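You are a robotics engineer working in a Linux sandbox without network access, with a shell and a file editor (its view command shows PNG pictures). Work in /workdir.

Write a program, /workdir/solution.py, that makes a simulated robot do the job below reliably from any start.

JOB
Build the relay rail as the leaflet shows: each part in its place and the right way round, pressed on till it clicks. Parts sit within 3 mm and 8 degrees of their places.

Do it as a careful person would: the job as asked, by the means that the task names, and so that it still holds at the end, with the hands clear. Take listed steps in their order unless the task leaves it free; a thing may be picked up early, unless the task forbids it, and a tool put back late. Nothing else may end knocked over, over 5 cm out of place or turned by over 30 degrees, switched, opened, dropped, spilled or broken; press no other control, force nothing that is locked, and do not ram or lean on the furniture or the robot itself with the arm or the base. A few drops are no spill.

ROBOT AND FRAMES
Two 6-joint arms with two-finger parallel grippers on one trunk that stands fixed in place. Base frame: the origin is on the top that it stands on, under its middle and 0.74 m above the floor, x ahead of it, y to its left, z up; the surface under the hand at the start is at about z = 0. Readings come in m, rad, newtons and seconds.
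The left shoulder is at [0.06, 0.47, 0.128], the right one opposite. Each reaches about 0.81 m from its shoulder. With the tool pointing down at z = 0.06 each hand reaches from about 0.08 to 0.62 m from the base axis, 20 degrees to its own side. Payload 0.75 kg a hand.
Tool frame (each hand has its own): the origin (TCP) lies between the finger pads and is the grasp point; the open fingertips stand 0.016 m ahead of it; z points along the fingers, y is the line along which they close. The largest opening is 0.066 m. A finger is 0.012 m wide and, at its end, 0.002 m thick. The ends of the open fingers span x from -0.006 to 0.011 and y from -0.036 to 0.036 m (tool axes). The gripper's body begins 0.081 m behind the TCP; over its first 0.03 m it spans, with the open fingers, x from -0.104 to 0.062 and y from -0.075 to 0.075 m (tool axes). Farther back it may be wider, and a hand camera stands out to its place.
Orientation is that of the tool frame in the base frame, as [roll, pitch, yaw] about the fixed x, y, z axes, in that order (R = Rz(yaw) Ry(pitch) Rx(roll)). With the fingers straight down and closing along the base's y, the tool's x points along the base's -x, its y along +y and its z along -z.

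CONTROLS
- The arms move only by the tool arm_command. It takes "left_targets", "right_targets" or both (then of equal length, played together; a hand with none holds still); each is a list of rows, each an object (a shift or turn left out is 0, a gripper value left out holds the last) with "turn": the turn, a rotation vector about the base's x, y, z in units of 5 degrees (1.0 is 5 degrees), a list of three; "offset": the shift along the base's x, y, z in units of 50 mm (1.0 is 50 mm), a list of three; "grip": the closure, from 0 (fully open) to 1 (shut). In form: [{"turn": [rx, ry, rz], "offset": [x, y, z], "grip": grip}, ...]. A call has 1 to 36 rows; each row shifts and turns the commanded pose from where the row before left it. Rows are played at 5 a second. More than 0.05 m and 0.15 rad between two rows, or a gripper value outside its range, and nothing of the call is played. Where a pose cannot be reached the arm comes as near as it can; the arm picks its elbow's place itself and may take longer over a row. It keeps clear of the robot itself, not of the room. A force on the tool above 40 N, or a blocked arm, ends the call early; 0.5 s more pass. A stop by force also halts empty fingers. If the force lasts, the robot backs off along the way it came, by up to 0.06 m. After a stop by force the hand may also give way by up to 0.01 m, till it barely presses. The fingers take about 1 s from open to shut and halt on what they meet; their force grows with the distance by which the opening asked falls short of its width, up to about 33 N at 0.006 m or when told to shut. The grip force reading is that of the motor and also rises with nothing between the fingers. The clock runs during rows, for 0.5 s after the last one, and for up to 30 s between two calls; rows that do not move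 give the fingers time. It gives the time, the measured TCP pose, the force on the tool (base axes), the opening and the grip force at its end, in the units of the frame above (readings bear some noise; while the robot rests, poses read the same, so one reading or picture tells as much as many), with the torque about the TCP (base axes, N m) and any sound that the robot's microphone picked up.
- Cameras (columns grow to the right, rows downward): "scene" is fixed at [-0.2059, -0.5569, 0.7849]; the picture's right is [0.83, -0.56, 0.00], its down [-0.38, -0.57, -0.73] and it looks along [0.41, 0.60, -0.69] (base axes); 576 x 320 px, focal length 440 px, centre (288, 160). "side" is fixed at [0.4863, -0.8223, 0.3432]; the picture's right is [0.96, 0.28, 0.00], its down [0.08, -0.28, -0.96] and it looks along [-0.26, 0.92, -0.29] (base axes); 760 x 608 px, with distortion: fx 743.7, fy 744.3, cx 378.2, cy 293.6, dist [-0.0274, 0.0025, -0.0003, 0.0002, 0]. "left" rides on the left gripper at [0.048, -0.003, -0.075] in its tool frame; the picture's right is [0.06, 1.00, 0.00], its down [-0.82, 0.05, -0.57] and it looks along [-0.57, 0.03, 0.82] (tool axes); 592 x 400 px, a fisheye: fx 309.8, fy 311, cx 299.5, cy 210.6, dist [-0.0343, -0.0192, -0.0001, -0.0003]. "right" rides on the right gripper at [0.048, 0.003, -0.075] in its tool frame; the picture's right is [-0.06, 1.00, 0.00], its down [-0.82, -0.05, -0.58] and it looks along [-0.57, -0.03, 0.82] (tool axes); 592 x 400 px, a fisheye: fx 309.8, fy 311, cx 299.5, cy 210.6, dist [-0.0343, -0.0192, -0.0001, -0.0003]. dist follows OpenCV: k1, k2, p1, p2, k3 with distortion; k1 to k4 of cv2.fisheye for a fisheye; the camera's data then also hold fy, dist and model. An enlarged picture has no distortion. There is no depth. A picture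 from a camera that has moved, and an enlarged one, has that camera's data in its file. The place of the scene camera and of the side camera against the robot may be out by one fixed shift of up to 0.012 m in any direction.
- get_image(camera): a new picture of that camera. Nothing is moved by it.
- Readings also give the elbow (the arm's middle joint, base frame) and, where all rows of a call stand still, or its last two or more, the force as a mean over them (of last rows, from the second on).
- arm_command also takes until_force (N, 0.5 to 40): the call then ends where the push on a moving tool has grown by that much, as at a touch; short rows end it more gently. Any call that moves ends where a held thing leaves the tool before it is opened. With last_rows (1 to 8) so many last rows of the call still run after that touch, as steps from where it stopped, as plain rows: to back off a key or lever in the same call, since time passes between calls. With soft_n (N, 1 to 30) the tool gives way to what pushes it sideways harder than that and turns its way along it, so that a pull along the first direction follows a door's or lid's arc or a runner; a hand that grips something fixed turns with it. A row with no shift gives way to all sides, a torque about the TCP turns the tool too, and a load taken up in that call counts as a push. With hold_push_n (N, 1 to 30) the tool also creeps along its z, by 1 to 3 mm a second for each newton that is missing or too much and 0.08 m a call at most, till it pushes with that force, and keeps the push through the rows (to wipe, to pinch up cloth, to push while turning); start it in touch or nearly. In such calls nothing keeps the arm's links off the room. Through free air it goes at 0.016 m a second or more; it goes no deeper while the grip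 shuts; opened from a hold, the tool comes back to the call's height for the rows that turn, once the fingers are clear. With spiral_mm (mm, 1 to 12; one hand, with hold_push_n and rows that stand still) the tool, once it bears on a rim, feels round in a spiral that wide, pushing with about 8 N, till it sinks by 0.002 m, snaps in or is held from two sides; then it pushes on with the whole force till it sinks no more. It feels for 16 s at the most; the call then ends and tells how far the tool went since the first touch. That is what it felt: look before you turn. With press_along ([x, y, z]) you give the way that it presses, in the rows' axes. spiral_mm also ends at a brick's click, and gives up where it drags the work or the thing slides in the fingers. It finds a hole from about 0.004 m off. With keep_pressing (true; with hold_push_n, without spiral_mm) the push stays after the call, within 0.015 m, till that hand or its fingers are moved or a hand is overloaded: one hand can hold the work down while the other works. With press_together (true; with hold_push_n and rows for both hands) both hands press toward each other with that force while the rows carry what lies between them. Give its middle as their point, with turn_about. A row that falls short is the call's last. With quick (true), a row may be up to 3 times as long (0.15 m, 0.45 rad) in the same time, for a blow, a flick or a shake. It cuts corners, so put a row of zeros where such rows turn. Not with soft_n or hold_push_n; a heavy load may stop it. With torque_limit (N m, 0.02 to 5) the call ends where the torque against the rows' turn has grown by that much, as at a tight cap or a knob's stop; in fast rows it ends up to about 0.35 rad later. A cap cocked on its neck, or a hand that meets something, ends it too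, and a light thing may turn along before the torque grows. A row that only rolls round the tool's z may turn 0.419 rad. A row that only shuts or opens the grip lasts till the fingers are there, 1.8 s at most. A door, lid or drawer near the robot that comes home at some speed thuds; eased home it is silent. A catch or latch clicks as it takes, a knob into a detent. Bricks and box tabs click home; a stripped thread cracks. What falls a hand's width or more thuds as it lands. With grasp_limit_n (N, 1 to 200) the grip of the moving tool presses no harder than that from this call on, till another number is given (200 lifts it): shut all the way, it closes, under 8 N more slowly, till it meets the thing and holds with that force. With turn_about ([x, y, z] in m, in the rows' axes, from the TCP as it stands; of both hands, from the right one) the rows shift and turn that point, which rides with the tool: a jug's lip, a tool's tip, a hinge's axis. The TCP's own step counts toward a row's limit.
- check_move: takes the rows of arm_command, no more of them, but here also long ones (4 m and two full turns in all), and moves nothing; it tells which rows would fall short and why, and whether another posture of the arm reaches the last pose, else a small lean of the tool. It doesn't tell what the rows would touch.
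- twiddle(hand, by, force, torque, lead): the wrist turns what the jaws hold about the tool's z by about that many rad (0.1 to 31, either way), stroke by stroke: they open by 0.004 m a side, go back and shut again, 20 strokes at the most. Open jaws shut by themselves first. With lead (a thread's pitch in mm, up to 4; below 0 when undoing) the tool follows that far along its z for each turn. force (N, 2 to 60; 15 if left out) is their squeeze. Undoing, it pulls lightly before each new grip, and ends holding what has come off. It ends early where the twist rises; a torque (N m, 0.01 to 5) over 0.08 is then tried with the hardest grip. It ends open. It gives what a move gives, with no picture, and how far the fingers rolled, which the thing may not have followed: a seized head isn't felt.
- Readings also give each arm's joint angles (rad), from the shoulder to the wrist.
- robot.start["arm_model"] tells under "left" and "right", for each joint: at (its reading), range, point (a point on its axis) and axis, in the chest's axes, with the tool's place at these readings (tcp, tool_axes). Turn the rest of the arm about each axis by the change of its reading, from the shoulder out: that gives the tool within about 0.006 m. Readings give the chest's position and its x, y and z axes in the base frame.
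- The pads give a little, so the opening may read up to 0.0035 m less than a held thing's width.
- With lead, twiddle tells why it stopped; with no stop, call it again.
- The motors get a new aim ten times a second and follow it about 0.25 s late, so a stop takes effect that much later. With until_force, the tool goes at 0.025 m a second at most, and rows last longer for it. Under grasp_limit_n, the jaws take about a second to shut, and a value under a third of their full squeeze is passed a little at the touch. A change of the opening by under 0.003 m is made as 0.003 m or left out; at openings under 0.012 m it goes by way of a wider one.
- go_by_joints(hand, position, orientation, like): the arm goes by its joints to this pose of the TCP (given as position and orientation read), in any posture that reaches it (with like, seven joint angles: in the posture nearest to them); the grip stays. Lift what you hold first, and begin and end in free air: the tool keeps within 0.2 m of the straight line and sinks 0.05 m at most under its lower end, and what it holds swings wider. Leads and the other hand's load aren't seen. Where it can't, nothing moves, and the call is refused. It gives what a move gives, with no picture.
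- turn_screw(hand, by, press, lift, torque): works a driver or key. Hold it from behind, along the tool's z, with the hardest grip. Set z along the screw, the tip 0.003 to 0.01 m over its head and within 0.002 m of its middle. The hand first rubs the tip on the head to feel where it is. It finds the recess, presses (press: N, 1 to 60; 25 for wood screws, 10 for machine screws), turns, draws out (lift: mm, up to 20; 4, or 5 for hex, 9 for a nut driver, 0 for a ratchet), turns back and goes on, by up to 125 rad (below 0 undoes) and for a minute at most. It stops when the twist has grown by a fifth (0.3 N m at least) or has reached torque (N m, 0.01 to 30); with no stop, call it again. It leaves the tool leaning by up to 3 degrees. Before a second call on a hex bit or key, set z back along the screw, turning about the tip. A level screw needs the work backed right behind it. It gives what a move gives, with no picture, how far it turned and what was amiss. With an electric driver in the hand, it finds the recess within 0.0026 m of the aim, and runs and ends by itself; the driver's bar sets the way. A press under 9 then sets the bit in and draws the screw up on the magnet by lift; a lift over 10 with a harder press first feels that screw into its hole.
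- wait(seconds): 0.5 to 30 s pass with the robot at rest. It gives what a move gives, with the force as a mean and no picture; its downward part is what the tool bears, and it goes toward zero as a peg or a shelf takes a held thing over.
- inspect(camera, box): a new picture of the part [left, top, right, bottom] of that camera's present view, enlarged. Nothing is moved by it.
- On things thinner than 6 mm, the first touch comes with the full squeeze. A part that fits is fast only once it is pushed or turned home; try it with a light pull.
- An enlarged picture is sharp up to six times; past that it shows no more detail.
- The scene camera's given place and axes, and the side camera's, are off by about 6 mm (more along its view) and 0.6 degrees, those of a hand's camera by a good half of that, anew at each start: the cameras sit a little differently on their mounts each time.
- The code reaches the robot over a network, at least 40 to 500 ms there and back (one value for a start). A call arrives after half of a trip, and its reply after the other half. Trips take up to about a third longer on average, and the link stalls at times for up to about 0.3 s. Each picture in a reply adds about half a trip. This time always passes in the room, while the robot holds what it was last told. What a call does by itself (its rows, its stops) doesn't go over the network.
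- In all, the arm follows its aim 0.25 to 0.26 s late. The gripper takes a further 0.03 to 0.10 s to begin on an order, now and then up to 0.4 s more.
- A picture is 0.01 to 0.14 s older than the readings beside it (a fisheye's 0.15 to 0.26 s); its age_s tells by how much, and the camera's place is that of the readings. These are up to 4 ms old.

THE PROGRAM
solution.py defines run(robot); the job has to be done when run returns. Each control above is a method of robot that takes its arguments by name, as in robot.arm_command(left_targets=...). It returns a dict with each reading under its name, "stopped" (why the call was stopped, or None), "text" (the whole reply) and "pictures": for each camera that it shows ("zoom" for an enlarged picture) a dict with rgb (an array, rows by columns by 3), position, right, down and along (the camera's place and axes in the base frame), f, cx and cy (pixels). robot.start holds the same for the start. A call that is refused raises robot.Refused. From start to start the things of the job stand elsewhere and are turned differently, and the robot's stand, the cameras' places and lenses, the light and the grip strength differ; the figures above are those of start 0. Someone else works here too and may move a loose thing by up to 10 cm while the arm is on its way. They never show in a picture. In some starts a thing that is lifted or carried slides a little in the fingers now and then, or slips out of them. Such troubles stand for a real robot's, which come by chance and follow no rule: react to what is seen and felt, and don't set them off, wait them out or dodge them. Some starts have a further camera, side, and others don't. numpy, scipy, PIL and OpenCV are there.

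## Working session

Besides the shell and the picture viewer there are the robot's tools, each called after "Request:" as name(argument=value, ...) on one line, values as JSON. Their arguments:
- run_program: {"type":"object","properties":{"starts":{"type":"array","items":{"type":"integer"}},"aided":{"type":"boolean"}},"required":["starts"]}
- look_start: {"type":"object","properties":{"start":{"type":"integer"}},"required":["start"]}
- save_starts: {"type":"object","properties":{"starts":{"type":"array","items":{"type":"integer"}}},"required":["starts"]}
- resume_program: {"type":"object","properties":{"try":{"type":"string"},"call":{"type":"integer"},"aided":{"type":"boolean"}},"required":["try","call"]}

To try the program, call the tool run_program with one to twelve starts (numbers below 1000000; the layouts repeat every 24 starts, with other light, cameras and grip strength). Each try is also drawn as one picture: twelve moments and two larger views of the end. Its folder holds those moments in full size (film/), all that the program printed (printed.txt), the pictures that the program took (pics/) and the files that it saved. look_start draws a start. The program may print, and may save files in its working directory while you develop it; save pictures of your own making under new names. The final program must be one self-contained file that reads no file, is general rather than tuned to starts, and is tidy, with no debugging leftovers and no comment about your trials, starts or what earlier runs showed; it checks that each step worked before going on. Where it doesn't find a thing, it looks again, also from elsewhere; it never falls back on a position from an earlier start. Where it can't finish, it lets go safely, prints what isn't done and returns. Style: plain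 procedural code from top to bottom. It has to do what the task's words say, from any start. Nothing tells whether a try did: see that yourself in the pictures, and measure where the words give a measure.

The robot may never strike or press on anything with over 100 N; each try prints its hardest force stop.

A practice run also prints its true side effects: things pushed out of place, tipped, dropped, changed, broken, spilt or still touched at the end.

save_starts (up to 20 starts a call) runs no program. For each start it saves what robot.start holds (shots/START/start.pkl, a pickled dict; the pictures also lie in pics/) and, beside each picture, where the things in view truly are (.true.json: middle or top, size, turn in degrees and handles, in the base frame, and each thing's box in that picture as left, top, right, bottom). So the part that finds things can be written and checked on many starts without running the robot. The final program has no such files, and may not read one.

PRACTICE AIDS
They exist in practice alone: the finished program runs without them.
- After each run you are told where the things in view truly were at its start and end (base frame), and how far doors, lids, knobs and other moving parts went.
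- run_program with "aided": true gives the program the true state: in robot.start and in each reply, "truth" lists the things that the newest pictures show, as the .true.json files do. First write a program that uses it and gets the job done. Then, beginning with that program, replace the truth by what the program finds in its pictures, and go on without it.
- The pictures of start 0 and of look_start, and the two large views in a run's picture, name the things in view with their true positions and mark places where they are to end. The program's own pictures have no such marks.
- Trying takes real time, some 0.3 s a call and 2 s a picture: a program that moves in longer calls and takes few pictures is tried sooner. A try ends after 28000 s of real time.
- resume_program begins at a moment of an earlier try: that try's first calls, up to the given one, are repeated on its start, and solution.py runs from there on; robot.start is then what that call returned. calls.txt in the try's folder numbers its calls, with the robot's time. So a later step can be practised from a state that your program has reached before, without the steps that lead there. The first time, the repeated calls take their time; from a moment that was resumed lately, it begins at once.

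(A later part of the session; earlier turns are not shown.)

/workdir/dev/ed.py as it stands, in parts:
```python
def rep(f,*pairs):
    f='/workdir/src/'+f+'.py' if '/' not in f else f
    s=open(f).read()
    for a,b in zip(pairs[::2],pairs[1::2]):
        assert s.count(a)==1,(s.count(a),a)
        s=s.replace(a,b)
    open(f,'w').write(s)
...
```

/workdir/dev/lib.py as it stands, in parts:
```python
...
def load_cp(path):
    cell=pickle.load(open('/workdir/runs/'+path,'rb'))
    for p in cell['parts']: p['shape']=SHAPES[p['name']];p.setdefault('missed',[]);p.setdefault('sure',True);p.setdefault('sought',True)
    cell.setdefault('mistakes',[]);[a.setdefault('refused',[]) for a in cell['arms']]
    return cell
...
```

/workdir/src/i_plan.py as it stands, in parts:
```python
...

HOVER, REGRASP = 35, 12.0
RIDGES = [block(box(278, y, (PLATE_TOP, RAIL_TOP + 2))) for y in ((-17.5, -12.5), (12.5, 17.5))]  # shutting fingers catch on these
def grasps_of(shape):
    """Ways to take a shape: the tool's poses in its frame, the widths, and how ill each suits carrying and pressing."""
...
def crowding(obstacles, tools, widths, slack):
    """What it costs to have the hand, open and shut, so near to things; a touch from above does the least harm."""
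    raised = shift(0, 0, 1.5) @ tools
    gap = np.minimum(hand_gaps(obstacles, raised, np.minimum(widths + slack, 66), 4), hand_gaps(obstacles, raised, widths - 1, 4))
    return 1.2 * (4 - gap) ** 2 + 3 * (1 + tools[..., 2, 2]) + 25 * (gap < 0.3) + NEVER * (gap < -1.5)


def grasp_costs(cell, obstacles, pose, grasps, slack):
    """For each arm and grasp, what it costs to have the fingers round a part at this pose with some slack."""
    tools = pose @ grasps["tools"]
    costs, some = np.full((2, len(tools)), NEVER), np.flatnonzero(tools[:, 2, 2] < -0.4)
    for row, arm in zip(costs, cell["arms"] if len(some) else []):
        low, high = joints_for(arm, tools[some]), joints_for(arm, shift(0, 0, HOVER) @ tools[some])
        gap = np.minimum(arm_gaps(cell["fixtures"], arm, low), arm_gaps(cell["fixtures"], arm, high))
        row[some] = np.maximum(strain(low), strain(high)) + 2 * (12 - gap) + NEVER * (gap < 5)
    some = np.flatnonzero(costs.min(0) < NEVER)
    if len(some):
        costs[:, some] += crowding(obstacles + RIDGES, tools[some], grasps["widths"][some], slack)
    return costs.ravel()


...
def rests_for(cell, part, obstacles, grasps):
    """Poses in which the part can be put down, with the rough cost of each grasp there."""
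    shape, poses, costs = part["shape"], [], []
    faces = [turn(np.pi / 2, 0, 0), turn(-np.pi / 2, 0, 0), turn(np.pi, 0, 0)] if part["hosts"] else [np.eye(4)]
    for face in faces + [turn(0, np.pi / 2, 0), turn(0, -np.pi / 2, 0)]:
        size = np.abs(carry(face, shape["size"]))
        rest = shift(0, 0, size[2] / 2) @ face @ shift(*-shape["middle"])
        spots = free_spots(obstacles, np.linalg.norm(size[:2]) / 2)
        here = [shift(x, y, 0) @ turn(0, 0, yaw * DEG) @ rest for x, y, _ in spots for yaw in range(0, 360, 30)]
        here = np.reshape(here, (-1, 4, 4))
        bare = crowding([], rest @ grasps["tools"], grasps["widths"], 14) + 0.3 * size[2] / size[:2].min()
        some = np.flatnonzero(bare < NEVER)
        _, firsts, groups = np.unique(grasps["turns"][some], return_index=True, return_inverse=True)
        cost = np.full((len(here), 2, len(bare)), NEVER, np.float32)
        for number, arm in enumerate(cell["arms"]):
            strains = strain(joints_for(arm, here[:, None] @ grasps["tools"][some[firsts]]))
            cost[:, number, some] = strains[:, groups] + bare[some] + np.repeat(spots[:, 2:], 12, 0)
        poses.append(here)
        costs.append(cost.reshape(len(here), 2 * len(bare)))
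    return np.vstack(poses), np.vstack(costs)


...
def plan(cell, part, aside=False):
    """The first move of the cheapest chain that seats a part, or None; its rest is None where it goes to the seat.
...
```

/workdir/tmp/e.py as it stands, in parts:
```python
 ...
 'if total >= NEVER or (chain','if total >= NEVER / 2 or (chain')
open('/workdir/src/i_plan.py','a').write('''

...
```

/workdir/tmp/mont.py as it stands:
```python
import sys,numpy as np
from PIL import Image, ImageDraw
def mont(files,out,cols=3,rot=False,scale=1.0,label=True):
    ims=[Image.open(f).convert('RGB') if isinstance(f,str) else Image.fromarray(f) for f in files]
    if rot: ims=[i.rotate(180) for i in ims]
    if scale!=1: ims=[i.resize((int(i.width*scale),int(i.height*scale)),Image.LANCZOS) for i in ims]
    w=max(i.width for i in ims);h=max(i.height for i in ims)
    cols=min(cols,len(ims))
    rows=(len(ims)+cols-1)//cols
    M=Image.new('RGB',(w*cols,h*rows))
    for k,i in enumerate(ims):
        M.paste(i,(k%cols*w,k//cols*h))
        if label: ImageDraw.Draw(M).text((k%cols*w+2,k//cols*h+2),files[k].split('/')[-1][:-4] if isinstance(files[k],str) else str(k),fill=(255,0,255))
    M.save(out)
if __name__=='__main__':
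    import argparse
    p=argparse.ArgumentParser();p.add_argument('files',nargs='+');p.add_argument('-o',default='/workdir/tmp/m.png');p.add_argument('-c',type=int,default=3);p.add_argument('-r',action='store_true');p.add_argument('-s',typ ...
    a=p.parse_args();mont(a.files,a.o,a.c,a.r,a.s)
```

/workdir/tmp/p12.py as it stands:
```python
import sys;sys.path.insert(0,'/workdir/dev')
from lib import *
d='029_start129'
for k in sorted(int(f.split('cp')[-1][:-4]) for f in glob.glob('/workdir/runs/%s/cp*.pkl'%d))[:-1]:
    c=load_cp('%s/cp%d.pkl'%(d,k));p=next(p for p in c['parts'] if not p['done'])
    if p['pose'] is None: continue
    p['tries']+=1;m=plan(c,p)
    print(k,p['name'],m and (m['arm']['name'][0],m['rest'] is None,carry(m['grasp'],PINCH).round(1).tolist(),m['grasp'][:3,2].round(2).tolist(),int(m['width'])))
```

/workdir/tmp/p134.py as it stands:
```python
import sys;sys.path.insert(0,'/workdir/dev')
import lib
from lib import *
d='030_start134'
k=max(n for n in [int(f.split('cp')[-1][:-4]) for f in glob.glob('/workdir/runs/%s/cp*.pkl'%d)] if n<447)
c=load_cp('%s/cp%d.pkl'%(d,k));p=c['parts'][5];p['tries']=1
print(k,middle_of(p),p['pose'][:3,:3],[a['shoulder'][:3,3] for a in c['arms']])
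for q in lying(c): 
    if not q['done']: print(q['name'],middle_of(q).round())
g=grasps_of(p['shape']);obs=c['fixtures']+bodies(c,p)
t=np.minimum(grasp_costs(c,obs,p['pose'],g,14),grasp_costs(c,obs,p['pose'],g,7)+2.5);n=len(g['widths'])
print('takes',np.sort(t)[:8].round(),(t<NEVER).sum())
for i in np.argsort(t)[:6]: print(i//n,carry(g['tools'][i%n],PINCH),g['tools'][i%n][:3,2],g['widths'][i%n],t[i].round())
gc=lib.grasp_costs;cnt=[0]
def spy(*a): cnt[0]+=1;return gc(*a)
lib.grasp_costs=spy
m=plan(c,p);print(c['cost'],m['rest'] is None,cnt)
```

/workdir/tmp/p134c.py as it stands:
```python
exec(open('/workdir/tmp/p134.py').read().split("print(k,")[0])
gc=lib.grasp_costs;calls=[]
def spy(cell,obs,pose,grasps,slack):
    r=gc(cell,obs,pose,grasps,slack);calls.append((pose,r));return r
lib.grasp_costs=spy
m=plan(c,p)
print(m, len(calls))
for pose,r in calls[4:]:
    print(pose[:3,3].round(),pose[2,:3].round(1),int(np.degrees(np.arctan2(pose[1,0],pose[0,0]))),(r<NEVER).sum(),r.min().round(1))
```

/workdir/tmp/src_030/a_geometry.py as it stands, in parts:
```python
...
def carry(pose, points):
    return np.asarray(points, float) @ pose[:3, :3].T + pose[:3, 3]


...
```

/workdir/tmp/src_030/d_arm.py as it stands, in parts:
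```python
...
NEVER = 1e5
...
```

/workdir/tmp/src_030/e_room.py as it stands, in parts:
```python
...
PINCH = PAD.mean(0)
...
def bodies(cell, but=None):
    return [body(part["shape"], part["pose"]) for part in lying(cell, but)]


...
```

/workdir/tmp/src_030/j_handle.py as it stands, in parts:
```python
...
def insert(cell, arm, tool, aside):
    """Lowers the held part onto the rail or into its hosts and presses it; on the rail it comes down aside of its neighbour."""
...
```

```bash
cd /workdir && cat > tmp/p134d.py <<'EOF'
exec(open('/workdir/tmp/p134.py').read().split("print(k,")[0])
g=grasps_of(p['shape']);obs=c['fixtures']+bodies(c,p);n=len(g['widths'])
t=np.minimum(grasp_costs(c,obs,p['pose'],g,14),grasp_costs(c,obs,p['pose'],g,7)+2.5)
rests,costs=rests_for(c,p,obs,g)
seen={}
for i in np.flatnonzero(t<NEVER):
    key=(i//n,tuple(g['tools'][i%n][:3,2].round(2)),tuple(g['tools'][i%n][:3,1].round(2)))
    if key not in seen or t[i]<t[seen[key]]: seen[key]=i
up=rests[:,2,2]>.9
for key,i in seen.items():
    r=np.flatnonzero(up)[costs[up,i].argmin()]
    print(key[0],np.array(key[1]),np.array(key[2]),carry(g['tools'][i%n],PINCH),t[i].round(1),'rough',costs[r,i].round(1),'true',grasp_costs(c,obs,rests[r],g,14)[i].round(1),rests[r][:2,3])
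EOF
python tmp/p134d.py
```

```text
0 [0.94 0.   0.34] [ 0. -1.  0.] [-7.  0. 44.] 58.6 rough 100000.0 true 100000.0 [-288. -192.]
0 [0.98 0.   0.17] [ 0. -1.  0.] [-7.   0.  39.6] 4.2 rough 100000.0 true 100000.0 [-288. -192.]
0 [1. 0. 0.] [ 0. -1.  0.] [-7.   0.  39.6] 0.0 rough 100000.0 true 100000.0 [-288. -192.]
0 [ 0.98  0.   -0.17] [ 0. -1.  0.] [-7.   0.  39.6] 0.0 rough 100000.0 true 100000.0 [-288. -192.]
0 [ 0.94  0.   -0.34] [ 0. -1.  0.] [-7.  0. 36.] 0.2 rough 100000.0 true 100000.0 [-288. -192.]
0 [ 0.87  0.   -0.5 ] [ 0. -1.  0.] [-7.  0. 36.] 0.4 rough 100000.0 true 200163.6 [-288. -192.]
0 [0.77 0.   0.64] [0. 1. 0.] [-7.  0. 44.] 56.4 rough 100000.0 true 100000.0 [-288. -192.]
0 [0.87 0.   0.5 ] [0. 1. 0.] [-7.  0. 44.] 3.8 rough 100000.0 true 100000.0 [-288. -192.]
0 [0.94 0.   0.34] [0. 1. 0.] [-7.   0.  39.6] 0.2 rough 100000.0 true 100000.0 [-288. -192.]
0 [0.98 0.   0.17] [0. 1. 0.] [-7.   0.  39.6] 0.0 rough 100000.0 true 100000.0 [-288. -192.]
0 [1. 0. 0.] [0. 1. 0.] [-7.  0. 36.] 0.0 rough 100000.0 true 100000.0 [-288. -192.]
0 [ 0.98  0.   -0.17] [0. 1. 0.] [-7.  0. 36.] 0.0 rough 100000.0 true 100000.0 [-288. -192.]
0 [ 0.94  0.   -0.34] [0. 1. 0.] [-7.  0. 36.] 0.2 rough 3.2 true 100000.0 [  40. -134.]
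1 [0.94 0.   0.34] [ 0. -1.  0.] [-7.  0. 44.] 58.6 rough 100000.0 true 100000.0 [-288. -192.]
1 [0.98 0.   0.17] [ 0. -1.  0.] [-7.   0.  39.6] 4.2 rough 100000.0 true 100000.0 [-288. -192.]
1 [1. 0. 0.] [ 0. -1.  0.] [-7.   0.  39.6] 0.0 rough 100000.0 true 100000.0 [-288. -192.]
1 [ 0.98  0.   -0.17] [ 0. -1.  0.] [-7.   0.  39.6] 0.0 rough 100000.0 true 100000.0 [-288. -192.]
1 [ 0.94  0.   -0.34] [ 0. -1.  0.] [-7.  0. 36.] 0.2 rough 100000.0 true 100000.0 [-288. -192.]
1 [ 0.87  0.   -0.5 ] [ 0. -1.  0.] [-7.  0. 36.] 5.9 rough 100000.0 true 200108.8 [-288. -192.]
1 [0.77 0.   0.64] [0. 1. 0.] [-7.  0. 44.] 50.7 rough 100000.0 true 100000.0 [-288. -192.]
1 [0.87 0.   0.5 ] [0. 1. 0.] [-7.  0. 44.] 0.5 rough 100000.0 true 100000.0 [-288. -192.]
1 [0.94 0.   0.34] [0. 1. 0.] [-7.   0.  39.6] 0.2 rough 100000.0 true 100000.0 [-288. -192.]
1 [0.98 0.   0.17] [0. 1. 0.] [-7.   0.  39.6] 0.0 rough 100000.0 true 100000.0 [-288. -192.]
1 [1. 0. 0.] [0. 1. 0.] [-7.  0. 36.] 0.0 rough 100000.0 true 100000.0 [-288. -192.]
1 [ 0.98  0.   -0.17] [0. 1. 0.] [-7.  0. 36.] 0.0 rough 100000.0 true 100000.0 [-288. -192.]
1 [ 0.94  0.   -0.34] [0. 1. 0.] [-7.  0. 36.] 0.2 rough 3.2 true 100000.0 [  40. -134.]
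```

```bash
cd /workdir && cat > tmp/e9.py <<'EOF'
import sys;sys.path.insert(0,'/workdir/dev')
from ed import *
rep('i_plan.py','HOVER, REGRASP = 35, 12.0','HOVER, REGRASP, FLATTEST = 35, 12.0, -0.4',
 'np.flatnonzero(tools[:, 2, 2] < -0.4)','np.flatnonzero(tools[:, 2, 2] < FLATTEST)',
 '''        bare = crowding([], rest @ grasps["tools"], grasps["widths"], 14) + 0.3 * size[2] / size[:2].min()
        some = np.flatnonzero(bare < NEVER)''',
 '''        bare = crowding([], tools, grasps["widths"], 14) + 0.3 * size[2] / size[:2].min()
        some = np.flatnonzero((bare < NEVER) & (tools[:, 2, 2] < FLATTEST))''',
 '''        here = np.reshape(here, (-1, 4, 4))
''','''        here, tools = np.reshape(here, (-1, 4, 4)), rest @ grasps["tools"]
''')
EOF
cat dev/ed.py; python tmp/e9.py; diff tmp/src_030/i_plan.py src/i_plan.py; python tmp/p134c.py | head -40
```

```text
def rep(f,*pairs):
    f='/workdir/src/'+f+'.py' if '/' not in f else f
    s=open(f).read()
    for a,b in zip(pairs[::2],pairs[1::2]):
        assert s.count(a)==1,(s.count(a),a)
        s=s.replace(a,b)
    open(f,'w').write(s)
def fn(f,name,new):
    """replaces a whole top-level function (new='' deletes it)"""
    import re
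    f='/workdir/src/'+f+'.py';s=open(f).read()
    m=re.search(r'^def %s\(.*?(?=\n\n\n|\Z)'%name,s,re.S|re.M);assert m,name
    t=s[:m.start()]+new.strip('\n')+s[m.end():] if new else s[:m.start()].rstrip('\n')+s[m.end():]
    open(f,'w').write(t.rstrip('\n')+'\n')
None 94
[  40. -134.    0.] [0. 0. 1.] 59 992 0.0
[  40. -134.    0.] [0. 0. 1.] 90 756 0.0
[  40. -134.    0.] [0. 0. 1.] -59 1124 0.0
[  40. -134.    0.] [0. 0. 1.] -30 957 0.0
[  40. -134.    0.] [0. 0. 1.] 119 1124 0.0
[  40. -134.    0.] [0. 0. 1.] -149 1119 0.0
[  40. -134.    0.] [0. 0. 1.] -120 992 0.0
[  40. -134.    0.] [0. 0. 1.] -90 756 0.0
[ -60. -146.    0.] [0. 0. 1.] 59 1084 0.0
[ -60. -146.    0.] [0. 0. 1.] 90 723 0.0
[ -60. -146.    0.] [0. 0. 1.] 119 971 0.0
[ -60. -146.    0.] [0. 0. 1.] -90 723 0.0
[ -60. -146.    0.] [0. 0. 1.] -59 971 0.0
[ -60. -146.    0.] [0. 0. 1.] -30 1142 0.0
[ -60. -146.    0.] [0. 0. 1.] -149 886 0.0
[ -60. -146.    0.] [0. 0. 1.] -120 1084 0.0
[ -96. -158.    0.] [0. 0. 1.] 90 626 0.0
[ -96. -158.    0.] [0. 0. 1.] 119 963 0.0
[ -96. -158.    0.] [0. 0. 1.] -90 626 0.0
[ -96. -158.    0.] [0. 0. 1.] -59 963 0.0
[ -96. -158.    0.] [0. 0. 1.] -149 883 0.0
[ -96. -158.    0.] [0. 0. 1.] -120 1025 0.0
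[ -96. -158.    0.] [0. 0. 1.] 59 1025 0.0
[ -96. -158.    0.] [0. 0. 1.] 150 1095 0.0
[ 150. -128.    0.] [0. 0. 1.] 59 726 0.0
[ 150. -128.    0.] [0. 0. 1.] -30 743 0.0
[ 150. -128.    0.] [0. 0. 1.] 90 734 0.0
[ 150. -128.    0.] [0. 0. 1.] -120 726 0.0
[ 150. -128.    0.] [0. 0. 1.] -90 734 0.0
[ -60. -146.    0.] [0. 0. 1.] 150 1142 0.0
[-248.  -30.    0.] [0. 0. 1.] -59 491 0.0
[-160. -192.    0.] [0. 0. 1.] 90 573 0.0
[-160. -192.    0.] [0. 0. 1.] -120 742 0.0
[-160. -192.    0.] [0. 0. 1.] -90 573 0.0
[-160. -192.    0.] [0. 0. 1.] 119 929 0.0
[-160. -192.    0.] [0. 0. 1.] -149 873 0.0
[-160. -192.    0.] [0. 0. 1.] -59 929 0.0
[-160. -192.    0.] [0. 0. 1.] 150 803 0.0
[-248.  -30.    0.] [0. 0. 1.] -30 629 0.0Traceback (most recent call last):
  File "/workdir/tmp/e9.py", line 3, in <module>
    rep('i_plan.py','HOVER, REGRASP = 35, 12.0','HOVER, REGRASP, FLATTEST = 35, 12.0, -0.4',
    ~~~^^^^^^^^^^^^^^^^^^^^^^^^^^^^^^^^^^^^^^^^^^^^^^^^^^^^^^^^^^^^^^^^^^^^^^^^^^^^^^^^^^^^^
     'np.flatnonzero(tools[:, 2, 2] < -0.4)','np.flatnonzero(tools[:, 2, 2] < FLATTEST)',
     ^^^^^^^^^^^^^^^^^^^^^^^^^^^^^^^^^^^^^^^^^^^^^^^^^^^^^^^^^^^^^^^^^^^^^^^^^^^^^^^^^^^^
    ...<5 lines>...
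    ''','''        here, tools = np.reshape(here, (-1, 4, 4)), rest @ grasps["tools"]
    ^^^^^^^^^^^^^^^^^^^^^^^^^^^^^^^^^^^^^^^^^^^^^^^^^^^^^^^^^^^^^^^^^^^^^^^^^^^^^^^^^
    ''')
    ^^^^
  File "/workdir/dev/ed.py", line 3, in rep
    s=open(f).read()
      ~~~~^^^
FileNotFoundError: [Errno 2] No such file or directory: '/workdir/src/i_plan.py.py'
```

```bash
cd /workdir && cat src/j_handle.py src/k_main.py
```

```text
# ---------------------------------------------------------------- handling

def measure(cell, arm, part):
    """Looks closely at a loose part and round it. Returns whether it lies about where it was thought to."""
    shape, point, before = part["shape"], middle_of(part), part["pose"]
    options = (180, [radius_of(part) + 14, 120], 2 + (part["tries"] > 2), before[:3, 2] if shape["sign"] else None)
    views = look_round(cell, arm, point, *options) or look_round(cell, partner(cell, arm), point, *options)
    part["sure"] = True
    if not views:
        return True
    close, screens = [close_up(view) for view in views[::2]], screens_near(cell, point, part)
    score, pose = laid(cell, shape, before, close, 5, screens)
    if part["hosts"] or score < 0.55:
        fresh = highest(best_pose(cell, shape, point, close[::way], True, screens) for way in (1, -1))
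        score, pose = fresh if fresh[0] > score + 0.02 else (score, pose)
    log("measure", part["name"], score, dd(pose, before, shape), "gap", footing(cell, shape, pose), pose[2, :3])  # DEV
    [save_view(view, [(shape, pose)], "measure%d" % k) for k, view in enumerate(close)]  # DEV
    part["pose"] = right_way(shape, pose, close, screens)
    if score < GOOD_ENOUGH * standing(cell, 1, before, part["name"]) ** 0.3:
        cell["mistakes"].append((part["name"], point))
        lose(part, point)
    take_in(cell, views[1::2], part)
    return part["pose"] is not None and np.linalg.norm(middle_of(part) - point) < 14


def watch(cell, arm, probes):
    """Brings the other arm's camera to where it sees these points past this hand. Returns the arms that see them."""
    other, tool = partner(cell, arm), tool_of(arm)
    items = cell["fixtures"] + bodies(cell) + room_for(cell, other)[2:3]
    items += [block(carry(tool, corners)) for corners in HOUSINGS + finger_hulls(arm["opening"])]
    screens = stack_planes([planes for item in items for planes in item["solids"][:2]])
    for distance in (240, 340):
        joints, ways = viewpoints(cell, other, probes.mean(0), distance, (0.55, 0.8, 1.05))
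        masked = np.array([hidden(screens, probes, probes.mean(0) - distance * way).mean() for way in ways])
        costs = 8 * masked + 3 * (ways @ tool[:3, :3] @ SIGHT) ** 2 + 0.1 * strain(joints) + 0.5 * cell["dice"].random(len(ways))
        if any(travel(cell, other, joints[best], opening=66, rest=2) for best in np.argsort(costs)[:4] if masked[best] < 0.7):
            return [arm, other]
    return [arm]


def assembly_near(cell, point, but):
    """The edges of the plate and the mounted parts round a point, as one shape."""
    items = [(PLATE, np.eye(4))] + [(part["shape"], part["pose"]) for part in mounted(cell) if part is not but]
    whole = {key: np.concatenate([shape[key] @ pose[:3, :3].T for shape, pose in items]) for key in ("tangent", "wings", "normals")}
    whole.update({key: np.concatenate([shape[key] for shape, _ in items]) for key in ("bevel", "sides")})
    whole["edge"] = np.vstack([carry(pose, shape["edge"]) for shape, pose in items])
    near = np.linalg.norm((whole["edge"] - point)[:, :2], axis=1) < 70
    solids = stack_planes([planes for shape, pose in items for planes in placed(shape["opaque"], pose)])
    return {key: values[near] for key, values in whole.items()} | {"middle": point, "opaque": solids}


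def rail_views(cell, arms, part, pose):
    """Views of a part at or over its place, each set right by the plate and the mounted parts in it."""
    point, views = (carry(pose, part["shape"]["middle"]) + part["place"][:3, 3]) / 2, []
    assembly, screens = assembly_near(cell, point, part), screens_near(cell, point, part, [body(part["shape"], pose)])
    for arm in arms:
        view = close_up(snap(cell, arm, point, 62))
        prior = (np.eye(4), belief(UP, 2, 2, 0.4, 0.4))
        error, score, _ = fit_pose(assembly, np.eye(4), [dict(view, slack=0.01)], 3, prior, screens)
        log("register", score, dd(error, np.eye(4), assembly))  # DEV
        views.append(dict(view, pose=inverse(error) @ view["pose"], slack=0.3) if score > 0.25 else view)
    return views


def refit(cell, part, pose, views, weight, doubt=4):
    """Fits a part that is believed to be at a pose."""
    screens = screens_near(cell, carry(pose, part["shape"]["middle"]), part)
    score, found = judge(part["shape"], pose, views, doubt, screens, (pose, weight))
    log("refit", part["name"], score, dd(found, pose, part["shape"]))  # DEV
    return score, found


def hover_over(cell, arm, tool, opening):
    """Sends the other arm aside, sets the fingers, and brings the empty hand to a pose."""
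    if not park(cell, partner(cell, arm)):
        return False
    grip(cell, arm, opening)
    return travel(cell, arm, joints_for(arm, tool), rest=2)


def take(cell, part, move):
    """Grips a part and lifts it. Returns whether it is in the hand."""
    arm, grasp, opening = move["arm"], move["grasp"], move["width"] + move["slack"]
    tool = part["pose"] @ grasp
    above = unit(UP - tool[2, 1] * tool[:3, 1])
    if not hover_over(cell, arm, shift(*HOVER * above) @ tool, opening):
        part["missed"].append(tool[:3, 1])
        return False
    views = [close_up(snap(cell, arm, middle_of(part), radius_of(part) + 12))]
    suited, shown = colour_score(part["shape"], part["pose"], views, screens_near(cell, middle_of(part), part))
    score, pose = refit(cell, part, part["pose"], views, belief(UP, 1, 1.5, 3, 1.5))
    log("colour", suited, shown)  # DEV
    save_view(views[0], [(part["shape"], pose)], "take")  # DEV
    if shown > 0.3 and score < GOOD_ENOUGH * shown ** 0.5 * (1 if suited < 0.5 else 0.85 ** part["tries"]):
        return False
    part["pose"] = pose if score > 0.25 else part["pose"]
    steer(cell, arm, part["pose"] @ grasp, (15 * above, 5 * above), 1.2)
    step, closing = difference(inverse(part["pose"]) @ tool_of(arm), grasp), grasp[:3, 1]
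    if np.linalg.norm(step[:3]) < 4.5:
        grip(cell, arm, 0)
        log("take", step[:3], "width", move["width"], arm["opening"])  # DEV
        if abs(arm["opening"] + 0.9 - move["width"]) < 2.4:
            step = np.r_[step[:3] - closing * (step[:3] @ closing), closing * (step[3:] @ closing)]
            arm.update(part=part, hold=inverse(nudged(grasp, step)))
        else:
            grip(cell, arm, max(opening, arm["opening"] + 5))
    part["missed"] = [] if arm["part"] else part["missed"] + [tool_of(arm)[:3, 1]]
    rise(cell, arm, HOVER)
    return arm["part"] is part


def plan_shove(cell, part):
    """The push that best frees a part: the arm, the tool's first pose, and the push's way and length; or None."""
    shape, pose, obstacles, choices = part["shape"], part["pose"], cell["fixtures"] + bodies(cell, part), []
    tools = [turn(0, 0, yaw * DEG) @ turn(0, (180 + lean) * DEG, 0) @ TIP for yaw in range(0, 360, 30) for lean in (0, -25, 25)]
    hands, own = {"tools": np.array(tools), "widths": np.ones(len(tools))}, body(shape, pose)
    bulk, points = carry(pose, shape["hulls"][0]), carry(pose, shape["face"][::2]) + 2 * UP
    for angle, share in itertools.product(range(0, 360, 30), (0, 0.6)):
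        way, middle = turn(0, 0, angle * DEG)[:3, 0], (middle_of(part) + bulk.mean(0)) / 2
        line = middle + share * (bulk[:, 2].max() - middle[2]) * UP - np.arange(0, 80, 2)[:, None] * way
        start = line[np.argmax(outside_by(own["solids"], line).min(1) > 11)]
        length = 5 * np.cumprod(gaps(obstacles, points + np.arange(5, 30, 5)[:, None, None] * way) > 0).sum()
        if length:
            costs = grasp_costs(cell, obstacles + [own], shift(*start), hands, 0)
            costs += sum(grasp_costs(cell, obstacles, shift(*(start + way * (length + 8) * k)), hands, 0) for k in (0.5, 1))
            after = grasp_costs(cell, obstacles, shift(*way * length) @ pose, grasps_of(shape), 14).min()
            cost = costs.min() / 3 + min(after, 40) - length + 8 * share + 8 * cell["dice"].random()
            side, hand = divmod(costs.argmin(), len(tools))
            choices.append((cost, (cell["arms"][side], shift(*start) @ tools[hand], way, length)))
    cost, push = min(choices, key=lambda choice: choice[0], default=(NEVER, None))
    return push if cost < NEVER / 4 else None


def shove(cell, part):
    """Pushes a part a little way with the shut fingers, toward where it can be taken more easily."""
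    push, part["missed"] = plan_shove(cell, part), []
    log("SHOVE", part["name"], push and (push[0]["name"], push[1][:3, 3], push[2], push[3]))  # DEV
    if push is None:
        return
    arm, tool, way, length = push
    if hover_over(cell, arm, shift(0, 0, HOVER) @ tool, 0):
        if steer(cell, arm, tool, (15 * UP, 5 * UP), 2, 1):
            steer(cell, arm, shift(*way * (length + 8)) @ tool, -np.arange(length + 2, 0, -6)[:, None] * way, 3, 1)
            pushed = max(0, (tool_of(arm) - tool)[:3, 3] @ way - 8)
            part.update(pose=shift(*way * pushed) @ part["pose"], sure=False)
            glide(cell, arm, shift(*way * -5) @ tool_of(arm))
        rise(cell, arm, HOVER)


def check_hold(cell, arm, views):
    """Finds how the part sits in the fingers, where it may have slid or swung. Returns whether the views tell."""
    tool, part, shape = tool_of(arm), arm["part"], arm["part"]["shape"]
    screens = screens_near(cell, tool[:3, 3], part)
    fits = [refit(cell, part, tool @ arm["hold"], views, belief(tool[:3, 1], 1.5, 2, 4, 1.5))]
    for angle, drop in ((0, 0), (0, 7), (-12, 0), (12, 0), (-26, 0), (26, 0)):
        swung = shift(0, 0, -drop) @ tool @ shift(*PINCH) @ turn(0, angle * DEG, 0) @ shift(*-PINCH) @ arm["hold"]
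        prior = (swung, belief(tool[:3, 1], 1.5, 10, 20, 2))
        score, pose = judge(shape, fit_pose(shape, swung, views, 9, prior, screens)[0], views, 3, screens, prior)
        fits.append((score - 0.04, pose))
    score, pose = highest(fits)
    log("hold", score, dd(pose, tool @ arm["hold"], shape))  # DEV
    [save_view(view, [(shape, pose)] + [(h["shape"], h["pose"], (0, 255, 255)) for h in part["hosts"] if h["done"]], "hold%d" % k) for k, view in enumerate(views)]  # DEV
    if score > 0.2:
        arm["hold"] = inverse(tool) @ right_way(shape, pose, views, screens)
    return score > 0.2


def let_go(cell, arm, slack):
    part, arm["part"] = arm["part"], None
    if part:
        part["pose"] = tool_of(arm) @ arm["hold"]
        grip(cell, arm, arm["opening"] + 1 + slack)
    rise(cell, arm, HOVER)


def put_down(cell, arm, rest=None):
    """Puts the held part on the table, at the rest if that still suits the way in which it is held."""
    part = arm["part"]
    for _ in range(4):
        if arm["part"] and (rest is None or held_cost(cell, arm, rest, 12) >= NEVER):
            rest = rest_for_held(cell, arm)
        if not arm["part"] or rest is None:
            break
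        if travel(cell, arm, joints_for(arm, shift(0, 0, HOVER) @ rest @ inverse(arm["hold"])), rest=2):
            point = carry(tool_of(arm) @ arm["hold"], part["shape"]["middle"])
            check_hold(cell, arm, [close_up(snap(cell, arm, point, radius_of(part) + 12))])
            if held_cost(cell, arm, rest, 12) < NEVER:
                steer(cell, arm, shift(0, 0, -1) @ rest @ inverse(arm["hold"]), (14 * UP, 4 * UP), 3, 1)
                if not arm["part"] or height_over(arm, rest @ inverse(arm["hold"])) < 5:
                    return let_go(cell, arm, 12)
                rise(cell, arm, 25)
        rest = None
    if arm["part"]:
        drop = carry(tool_of(arm) @ arm["hold"], part["shape"]["corners"])[:, 2].min()
        steer(cell, arm, shift(0, 0, -drop) @ tool_of(arm), np.arange(drop - 5, 0, -5)[:, None] * UP, 3, 1)
    return let_go(cell, arm, 12)


def height_over(arm, tool):
    return carry(tool_of(arm) - tool, PINCH)[2]


def press(cell, arm, tool, rim, forces):
    """Bears down toward a pose, harder and harder till there is a click, then eases off without lifting.

    It gives up early where the hand stays higher than the rim. Returns whether it got below that.
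    """
    clicks, part = cell["clicks"], arm["part"]
    for force in forces:
        height, arm["goal"] = height_over(arm, tool), arm["joints"]
        if cell["clicks"] > clicks or height < -5 or (height > rim and force > 10) or arm["part"] is not part:
            break
        aim = nudged(tool_of(arm), 0.6 * difference(shift(0, 0, height - 1.5) @ tool, tool_of(arm)))
        played = drive(cell, arm, [joints_for(arm, aim)], force=force)
        log("press", force, dd(tool_of(arm) @ shift(*PINCH), tool @ shift(*PINCH)), LAST[0][arm["name"] + "_ft_force"])  # DEV
        if not played:
            break
    sunk, arm["goal"] = height_over(arm, tool) < rim or cell["clicks"] > clicks, arm["joints"]
    if arm["in_step"]:
        drive(cell, arm, [arm["joints"]], force=4)
    return sunk


def insert(cell, arm, tool, aside):
    """Lowers the held part onto the rail or into its hosts and presses it; on the rail it comes down aside of its neighbour."""
    depth = arm["part"]["depth"]
    if not steer(cell, arm, shift(aside, 0, depth + 2.5) @ tool, (9 * UP, 3.5 * UP), [0.6, 0.6, 2.5], 5):
        return False
    for height in [depth - 3, 2] if depth > 7 else [1.5]:
        arm["goal"] = arm["joints"]
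        if not glide(cell, arm, shift(aside, 0, height) @ tool, 3):
            return False
        log("down", dd(tool_of(arm) @ shift(*PINCH), tool @ shift(*PINCH)))  # DEV
    if aside:
        steer(cell, arm, shift(0.3, 0, 1.8) @ tool, (), [0.8, 2, 3], 2)
    return arm["in_step"] and press(cell, arm, tool, depth - 1.5, range(3, 32, 3))


def examine(cell, eyes, part, lift):
    """Looks whether a part sits in its place the right way round, no higher than lift, and marks it so."""
    shape, seat = part["shape"], seat_of(part)
    views = rail_views(cell, eyes, part, seat)
    score, pose = highest(refit(cell, part, shift(0, 0, z) @ seat, views, belief(UP, 4, 4, 8, 8)) for z in (0, 4))
    pose = right_way(shape, pose, views, screens_near(cell, seat[:3, 3], part))
    [save_view(view, [(shape, pose)], "done%d" % k) for k, view in enumerate(views)]  # DEV
    miss = carry(pose - part["place"], shape["middle"])
    part["done"] = bool(score > 0.15 and np.linalg.norm(miss[:2]) < 2.6 and miss[2] < lift and apart(pose, seat)[1] < 7 * DEG)
    part["pose"] = shift(miss[0], miss[1] / 2, 0) @ part["place"] if part["done"] else pose
    log("EXAMINE", part["name"], part["done"], score, miss, "clicks", cell["clicks"], len(mounted(cell)))  # DEV
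    return part["done"]


def mount(cell, arm, part):
    """Brings the held part to its place, looks at both with two cameras, and presses it in; it stays in the hand if that fails."""
    last_on_rail = not part["hosts"] and not cell["parts"][part["number"] + 1]["done"]
    aside, misses = 3.5 * last_on_rail, 0
    for _ in range(6):
        cost, extra = min(((held_cost(cell, arm, seat_of(part) @ extra, 5), extra) for extra in turns_of(part["shape"])),
                          key=lambda choice: choice[0])
        hover, hold = shift(4 * aside, 0, part["depth"] + 20) @ seat_of(part) @ extra, arm["hold"]
        log("mount cost", cost)  # DEV
        if cost >= NEVER or misses > 2 or not arm["part"] or not travel(cell, arm, joints_for(arm, hover @ inverse(hold)), rest=2):
            return
        probes = [carry(hover, part["shape"]["hulls"][0]), carry(part["place"], box(20, 30, 2) + (part["depth"] + 4) * UP)]
        eyes = watch(cell, arm, np.vstack(probes))
        views = rail_views(cell, eyes, part, tool_of(arm) @ hold)
        if not (arm["part"] and check_hold(cell, arm, views)):
            misses += 1
        elif arm["in_step"] and all(np.less(apart(inverse(arm["hold"]), inverse(hold)), (6, 8 * DEG))):
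            for host in part["hosts"]:
                host["pose"] = refit(cell, host, host["pose"], views, belief(UP, 0.1, 0.4, 0.5, 0.1))[1]
            chance = unit(cell["dice"].normal(size=2)) * 0.7 * misses
            if insert(cell, arm, shift(*chance, 0) @ seat_of(part) @ extra @ inverse(arm["hold"]), aside) or not arm["part"]:
                let_go(cell, arm, 6)
                cell["suspect"] = carry(part["place"], part["shape"]["middle"])
                examine(cell, eyes, part, part["depth"] - 1.5)
                return
            misses += 1
            rise(cell, arm, 20)
        park(cell, partner(cell, arm))


def push_home(cell, part):
    """Presses on top of a part that sits in its place, with the fingertips, and looks whether it is down."""
    top = part["place"] @ shift(0, -5 * ("socket" in part["name"]), part["shape"]["size"][2])
    opening, choices = 33 * (part["name"] == "fuse terminal"), []
    for arm, yaw, lean in itertools.product(cell["arms"], range(0, 360, 180 if opening else 90), (0, -20, 20)):
        tool = top @ turn(0, 0, yaw * DEG) @ turn(0, (180 + lean) * DEG, 0) @ TIP
        cost = strain(joints_for(arm, tool)) + crowding(cell["fixtures"] + bodies(cell, part), tool, opening + 1, 0) + abs(lean) / 4
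        choices.append((cost + 2 * cell["dice"].random(), arm, tool))
    cost, arm, tool = min(choices, key=lambda choice: choice[0])
    log("PUSH", part["name"], arm["name"], cost)  # DEV
    if cost < NEVER and hover_over(cell, arm, shift(0, 0, HOVER) @ tool, 60):
        eyes = watch(cell, arm, carry(top, box(*part["shape"]["size"][:2], 2) + 2 * UP))
        if examine(cell, eyes, part, part["depth"] - 1.5):
            grip(cell, arm, opening)
            steer(cell, arm, shift(0, 0, 4) @ tool, (14 * UP, 6 * UP), [0.8, 0.8, 4], 3)
            press(cell, arm, tool, 12, range(4, 35, 3))
            rise(cell, arm, HOVER)
            grip(cell, arm, 60)
            examine(cell, eyes, part, 2.0)


def make_fast(cell):
    """Presses on the mounted parts round the last doubtful spot, till each of them has been heard to click."""
    def distance(part):
        return np.linalg.norm(middle_of(part) - cell["suspect"])

    suspects = sorted((part for part in mounted(cell) if distance(part) < 60), key=distance)
    for part in suspects[:6] + suspects[:1]:
        if cell["clicks"] < len(mounted(cell)):
            push_home(cell, part)
    if suspects and cell["clicks"] < len(mounted(cell)):
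        print("A click is missing at or near the", suspects[0]["name"] + ".")
    cell["clicks"] = len(mounted(cell))


# ---------------------------------------------------------------- the job

RAIL_PARTS = ["end stop", "earth terminal", "neutral terminal", "line terminal", "line terminal", "fuse terminal", "power supply",
              "black socket", "blue socket", "grey socket", "end stop"]
PLUG_INS = [("bridge", (3, 4), 0, 12), ("fuse carrier", (5,), 0, 10), ("red lamp", (7,), -19.7, 8), ("green lamp", (8,), -19.7, 8),
            ("yellow lamp", (9,), -19.7, 8), ("clear relay", (7,), 7, 8), ("orange relay", (8,), 7, 8), ("white relay", (9,), 7, 8)]


def parts_list():
    """The parts in the leaflet's order, each with its place, the parts that it plugs into, and how deep it goes."""
    parts = [{"name": name, "place": shift(x, 0, RAIL_TOP - 5), "hosts": [], "depth": 5}
             for name, (x, _) in zip(RAIL_PARTS, FIELDS)]
    for name, numbers, y, depth in PLUG_INS:
        hosts = [parts[number] for number in numbers]
        place = np.mean([host["place"] for host in hosts], 0) @ shift(0, y, SHAPES[hosts[0]["name"]]["size"][2] - depth)
        parts.append({"name": name, "place": place, "hosts": hosts, "depth": depth})
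    for number, part in enumerate(parts):
        part.update(number=number, shape=SHAPES[part["name"]], pose=None, last_seen=None, sure=False, sought=False,
                    done=False, tries=0, missed=[])
    return parts


def handle(cell, part, aside=False):
    """Makes one move with a loose part, to its place or to the table. Returns False where there is no way to take it."""
    part["tries"] += 1
    for arm in cell["arms"]:
        arm["in_step"] = False
    move = plan(cell, part, aside)
    if not measure(cell, move["arm"] if move else nearer_arm(cell, middle_of(part)), part):
        return True
    move = plan(cell, part, aside) if len(part["missed"]) < 3 else None
    log("PLAN", part["name"], "aside" * aside, part["tries"], move and (move["arm"]["name"], round(float(cell["cost"])), move["rest"] is None, carry(move["grasp"], PINCH), move["grasp"][:3, 2]))  # DEV
    if move and take(cell, part, move):
        if move["rest"] is None:
            mount(cell, move["arm"], part)
        if move["arm"]["part"]:
            park(cell, partner(cell, move["arm"]))
            put_down(cell, move["arm"], move["rest"])
    return move is not None


def take_stock(cell, wanted):
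    """Searches for the wanted part and any that has newly gone missing, and looks closely at those that are in doubt."""
    wanted["sought"] = False
    for _ in range(3):
        search(cell, [part for part in cell["parts"] if part["pose"] is None and not part["sought"]])
        for part in lying(cell):
            if not (part["sure"] or part["done"] or part["pose"] is None):
                log("DOUBT", part["name"])  # DEV
                measure(cell, nearer_arm(cell, middle_of(part)), part)


def free_up(cell, part):
    """For a part that can't be taken: by turns, moves the nearest loose part away, and shoves the part itself."""
    spots = np.array([middle_of(part), part["place"][:3, 3]])
    distance, number = min(((np.linalg.norm(spots - middle_of(other), axis=1).min() + 15 * other["tries"], other["number"])
                            for other in lying(cell, part) if not other["done"]), default=(NEVER, 0))
    if not (distance < 60 + 20 * part["tries"] and part["tries"] % 2 and handle(cell, cell["parts"][number], aside=True)):
        shove(cell, part)


def advance(cell, part):
    """Does the next thing that brings a part nearer to being mounted: finds it, makes room, or moves it."""
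    if part["tries"] > 2:
        take_in(cell, look_at(cell, part["place"][:3, 3], 290, [150], 2))
    take_stock(cell, part)
    if part["pose"] is not None:
        first = (in_the_way(cell, part) + [part])[0]
        if not handle(cell, first, aside=first is not part):
            free_up(cell, first)


def get_bearings(cell):
    """Has each arm learn its errors from the plate, which from then on is the origin. Returns whether both did."""
    for arm in cell["arms"]:
        if not (park(cell, partner(cell, arm)) and calibrate(cell, arm)):
            print("The plate could not be made out with the", arm["name"], "hand's camera.")
            return False
    cell["fixtures"] = fixtures_round(cell["arms"])
    return True


def empty_hands(cell):
    for arm in cell["arms"]:
        arm["in_step"] = False
        if arm["part"]:
            put_down(cell, arm)


def work(cell):
    """Goes on with the first part that is not mounted, till all are, or one of them has had too many rounds."""
    rounds = np.zeros(len(cell["parts"]), int)
    while (part := next((part for part in cell["parts"] if not part["done"]), None)) and rounds[part["number"]] < 36:
        rounds[part["number"]] += 1 + 3 * (part["pose"] is None)
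        try:
            advance(cell, part)
            make_fast(cell)
        except (cell["robot"].Refused, ValueError, IndexError, cv2.error) as trouble:
            print("Beginning afresh with the", part["name"], "after this:", trouble)
            log("TROUBLE", __import__("traceback").format_exc())  # DEV
            empty_hands(cell)
        checkpoint(cell)  # DEV


def run(robot):
    cell = make_cell(robot)
    if get_bearings(cell):
        work(cell)
    for arm in sorted(cell["arms"], key=lambda arm: -tool_of(arm)[2, 3]):
        park(cell, arm)
    missing = [part["name"] for part in cell["parts"] if not part["done"]]
    print("Not mounted: " + ", ".join(missing) if missing else "All parts are mounted.")
```

```bash
cd /workdir && sed -i "s/rep('i_plan.py'/rep('i_plan'/" tmp/e9.py && python tmp/e9.py; diff tmp/src_030/i_plan.py src/i_plan.py; python tmp/p134c.py | cut -c1-150 | head -40; time python tmp/p12.py > tmp/a.txt; diff tmp/a.txt tmp/b.txt
```

```text
5c5
< HOVER, REGRASP = 35, 12.0
---
> HOVER, REGRASP, FLATTEST = 35, 12.0, -0.4
48c48
<     costs, some = np.full((2, len(tools)), NEVER), np.flatnonzero(tools[:, 2, 2] < -0.4)
---
>     costs, some = np.full((2, len(tools)), NEVER), np.flatnonzero(tools[:, 2, 2] < FLATTEST)
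82,84c82,84
<         here = np.reshape(here, (-1, 4, 4))
<         bare = crowding([], rest @ grasps["tools"], grasps["widths"], 14) + 0.3 * size[2] / size[:2].min()
<         some = np.flatnonzero(bare < NEVER)
---
>         here, tools = np.reshape(here, (-1, 4, 4)), rest @ grasps["tools"]
>         bare = crowding([], tools, grasps["widths"], 14) + 0.3 * size[2] / size[:2].min()
>         some = np.flatnonzero((bare < NEVER) & (tools[:, 2, 2] < FLATTEST))
{'arm': {'name': 'left', 'origin': array([ 60., 470., 128.]), 'lens': {'position': array([0.29, 0.24, 0.33]), 'right': array([-0.06,  1.  ,  0.01]), '
        [0, 1, 0],
        [0, 1, 0],
        ...,
        [2, 2, 2],
        [1, 1, 1],
        [1, 0, 1]],

       [[0, 1, 0],
        [0, 0, 0],
        [0, 0, 0],
        ...,
        [0, 1, 1],
        [0, 0, 0],
        [1, 0, 1]],

       [[1, 1, 0],
        [0, 0, 0],
        [0, 0, 0],
        ...,
        [0, 0, 0],
        [0, 1, 1],
        [2, 2, 2]],

       ...,

       [[0, 0, 0],
        [0, 1, 0],
        [0, 1, 0],
        ...,
        [1, 1, 0],
        [0, 1, 0],
        [0, 0, 0]],

       [[1, 1, 0],
        [1, 1, 1],
        [0, 1, 1],
        ...,
        [0, 0, 0],
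        [0, 0, 0],
real	0m26.285s
user	0m24.382s
sys	0m1.879s
```

```bash
cd /workdir && cat > tmp/p13.py <<'EOF'
import sys;sys.path.insert(0,'/workdir/dev')
from lib import *
for d in sorted(glob.glob('/workdir/runs/030_start*')):
    d=d.split('/')[-1];out=[]
    for k in sorted(int(f.split('cp')[-1][:-4]) for f in glob.glob('/workdir/runs/%s/cp*.pkl'%d))[:-1]:
        c=load_cp('%s/cp%d.pkl'%(d,k));p=next((p for p in c['parts'] if not p['done']),None)
        if p is None or p['pose'] is None: continue
        p['tries']+=1;m=plan(c,p)
        out.append('%s:%s'%(p['number'],round(float(c['cost'])) if m else None))
    print(d,' '.join(out),flush=True)
EOF
time python tmp/p13.py
```

```text
030_start131 0:0 1:25 1:10 2:22 2:1 3:22 3:1 4:21 4:1 5:20 5:0 6:11 7:0 7:0 7:0 7:0 7:0 8:0 9:13 10:7 11:41 11:14 12:8 13:41 13:9 14:16 15:10 16:6 17:27 17:8 18:27 18:9
030_start132 1:14 2:21 2:1 3:21 3:1 4:29 4:1 5:20 5:0 6:24 6:9 7:0 7:0 8:0 9:16 10:8 11:30 11:17 12:14 13:26 13:10 14:27 14:11 15:15 16:22 16:8 17:26 17:9 18:13
030_start133 1:13 2:20 3:27 3:17 4:25 4:23 4:28 4:-3 5:19 5:0 6:22 6:4 7:0 8:0 8:0 8:0 8:0 9:20 10:8 11:31 11:23 12:27 12:8 13:13 14:27 14:9 15:27 15:10 16:23 16:5 17:13 18:45 18:12
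030_start134 0:-1 1:38 1:11 2:22 2:1 3:34 4:22 4:1 5:32 6:24 6:4 7:0 7:0 8:0 9:24 9:-2 10:8 11:14 12:13 13:11 14:11 15:12 16:4 16:4 17:24 17:7 18:13
030_start136 1:24 1:8 2:33 2:14 3:32 3:16 4:22 4:22 4:1 5:40 5:51 5:22 5:-4 6:20 6:-1 7:0 8:0 8:0 9:16 10:10 11:24 11:13 12:24 12:7 13:27 13:12 14:14 15:47 15:13 16:20 17:13 18:12
030_start137 1:12 2:21 2:1 3:22 3:1 3:28 3:8 4:33 4:10 5:20 5:20 5:0 6:20 7:0 8:0 9:20 10:7 11:44 11:15 12:24 12:7 13:26 13:9 14:14 15:15 16:21 16:6 17:10 18:28 18:12
030_start138 1:24 1:8 2:30 2:10 3:23 3:1 4:3 5:19 5:0 6:17 6:17 7:0 8:0 9:16 10:8 11:14 12:13 13:11 14:15 15:16 16:17 17:22 18:36 18:14
real	2m23.386s
user	2m15.217s
sys	0m8.007s
```

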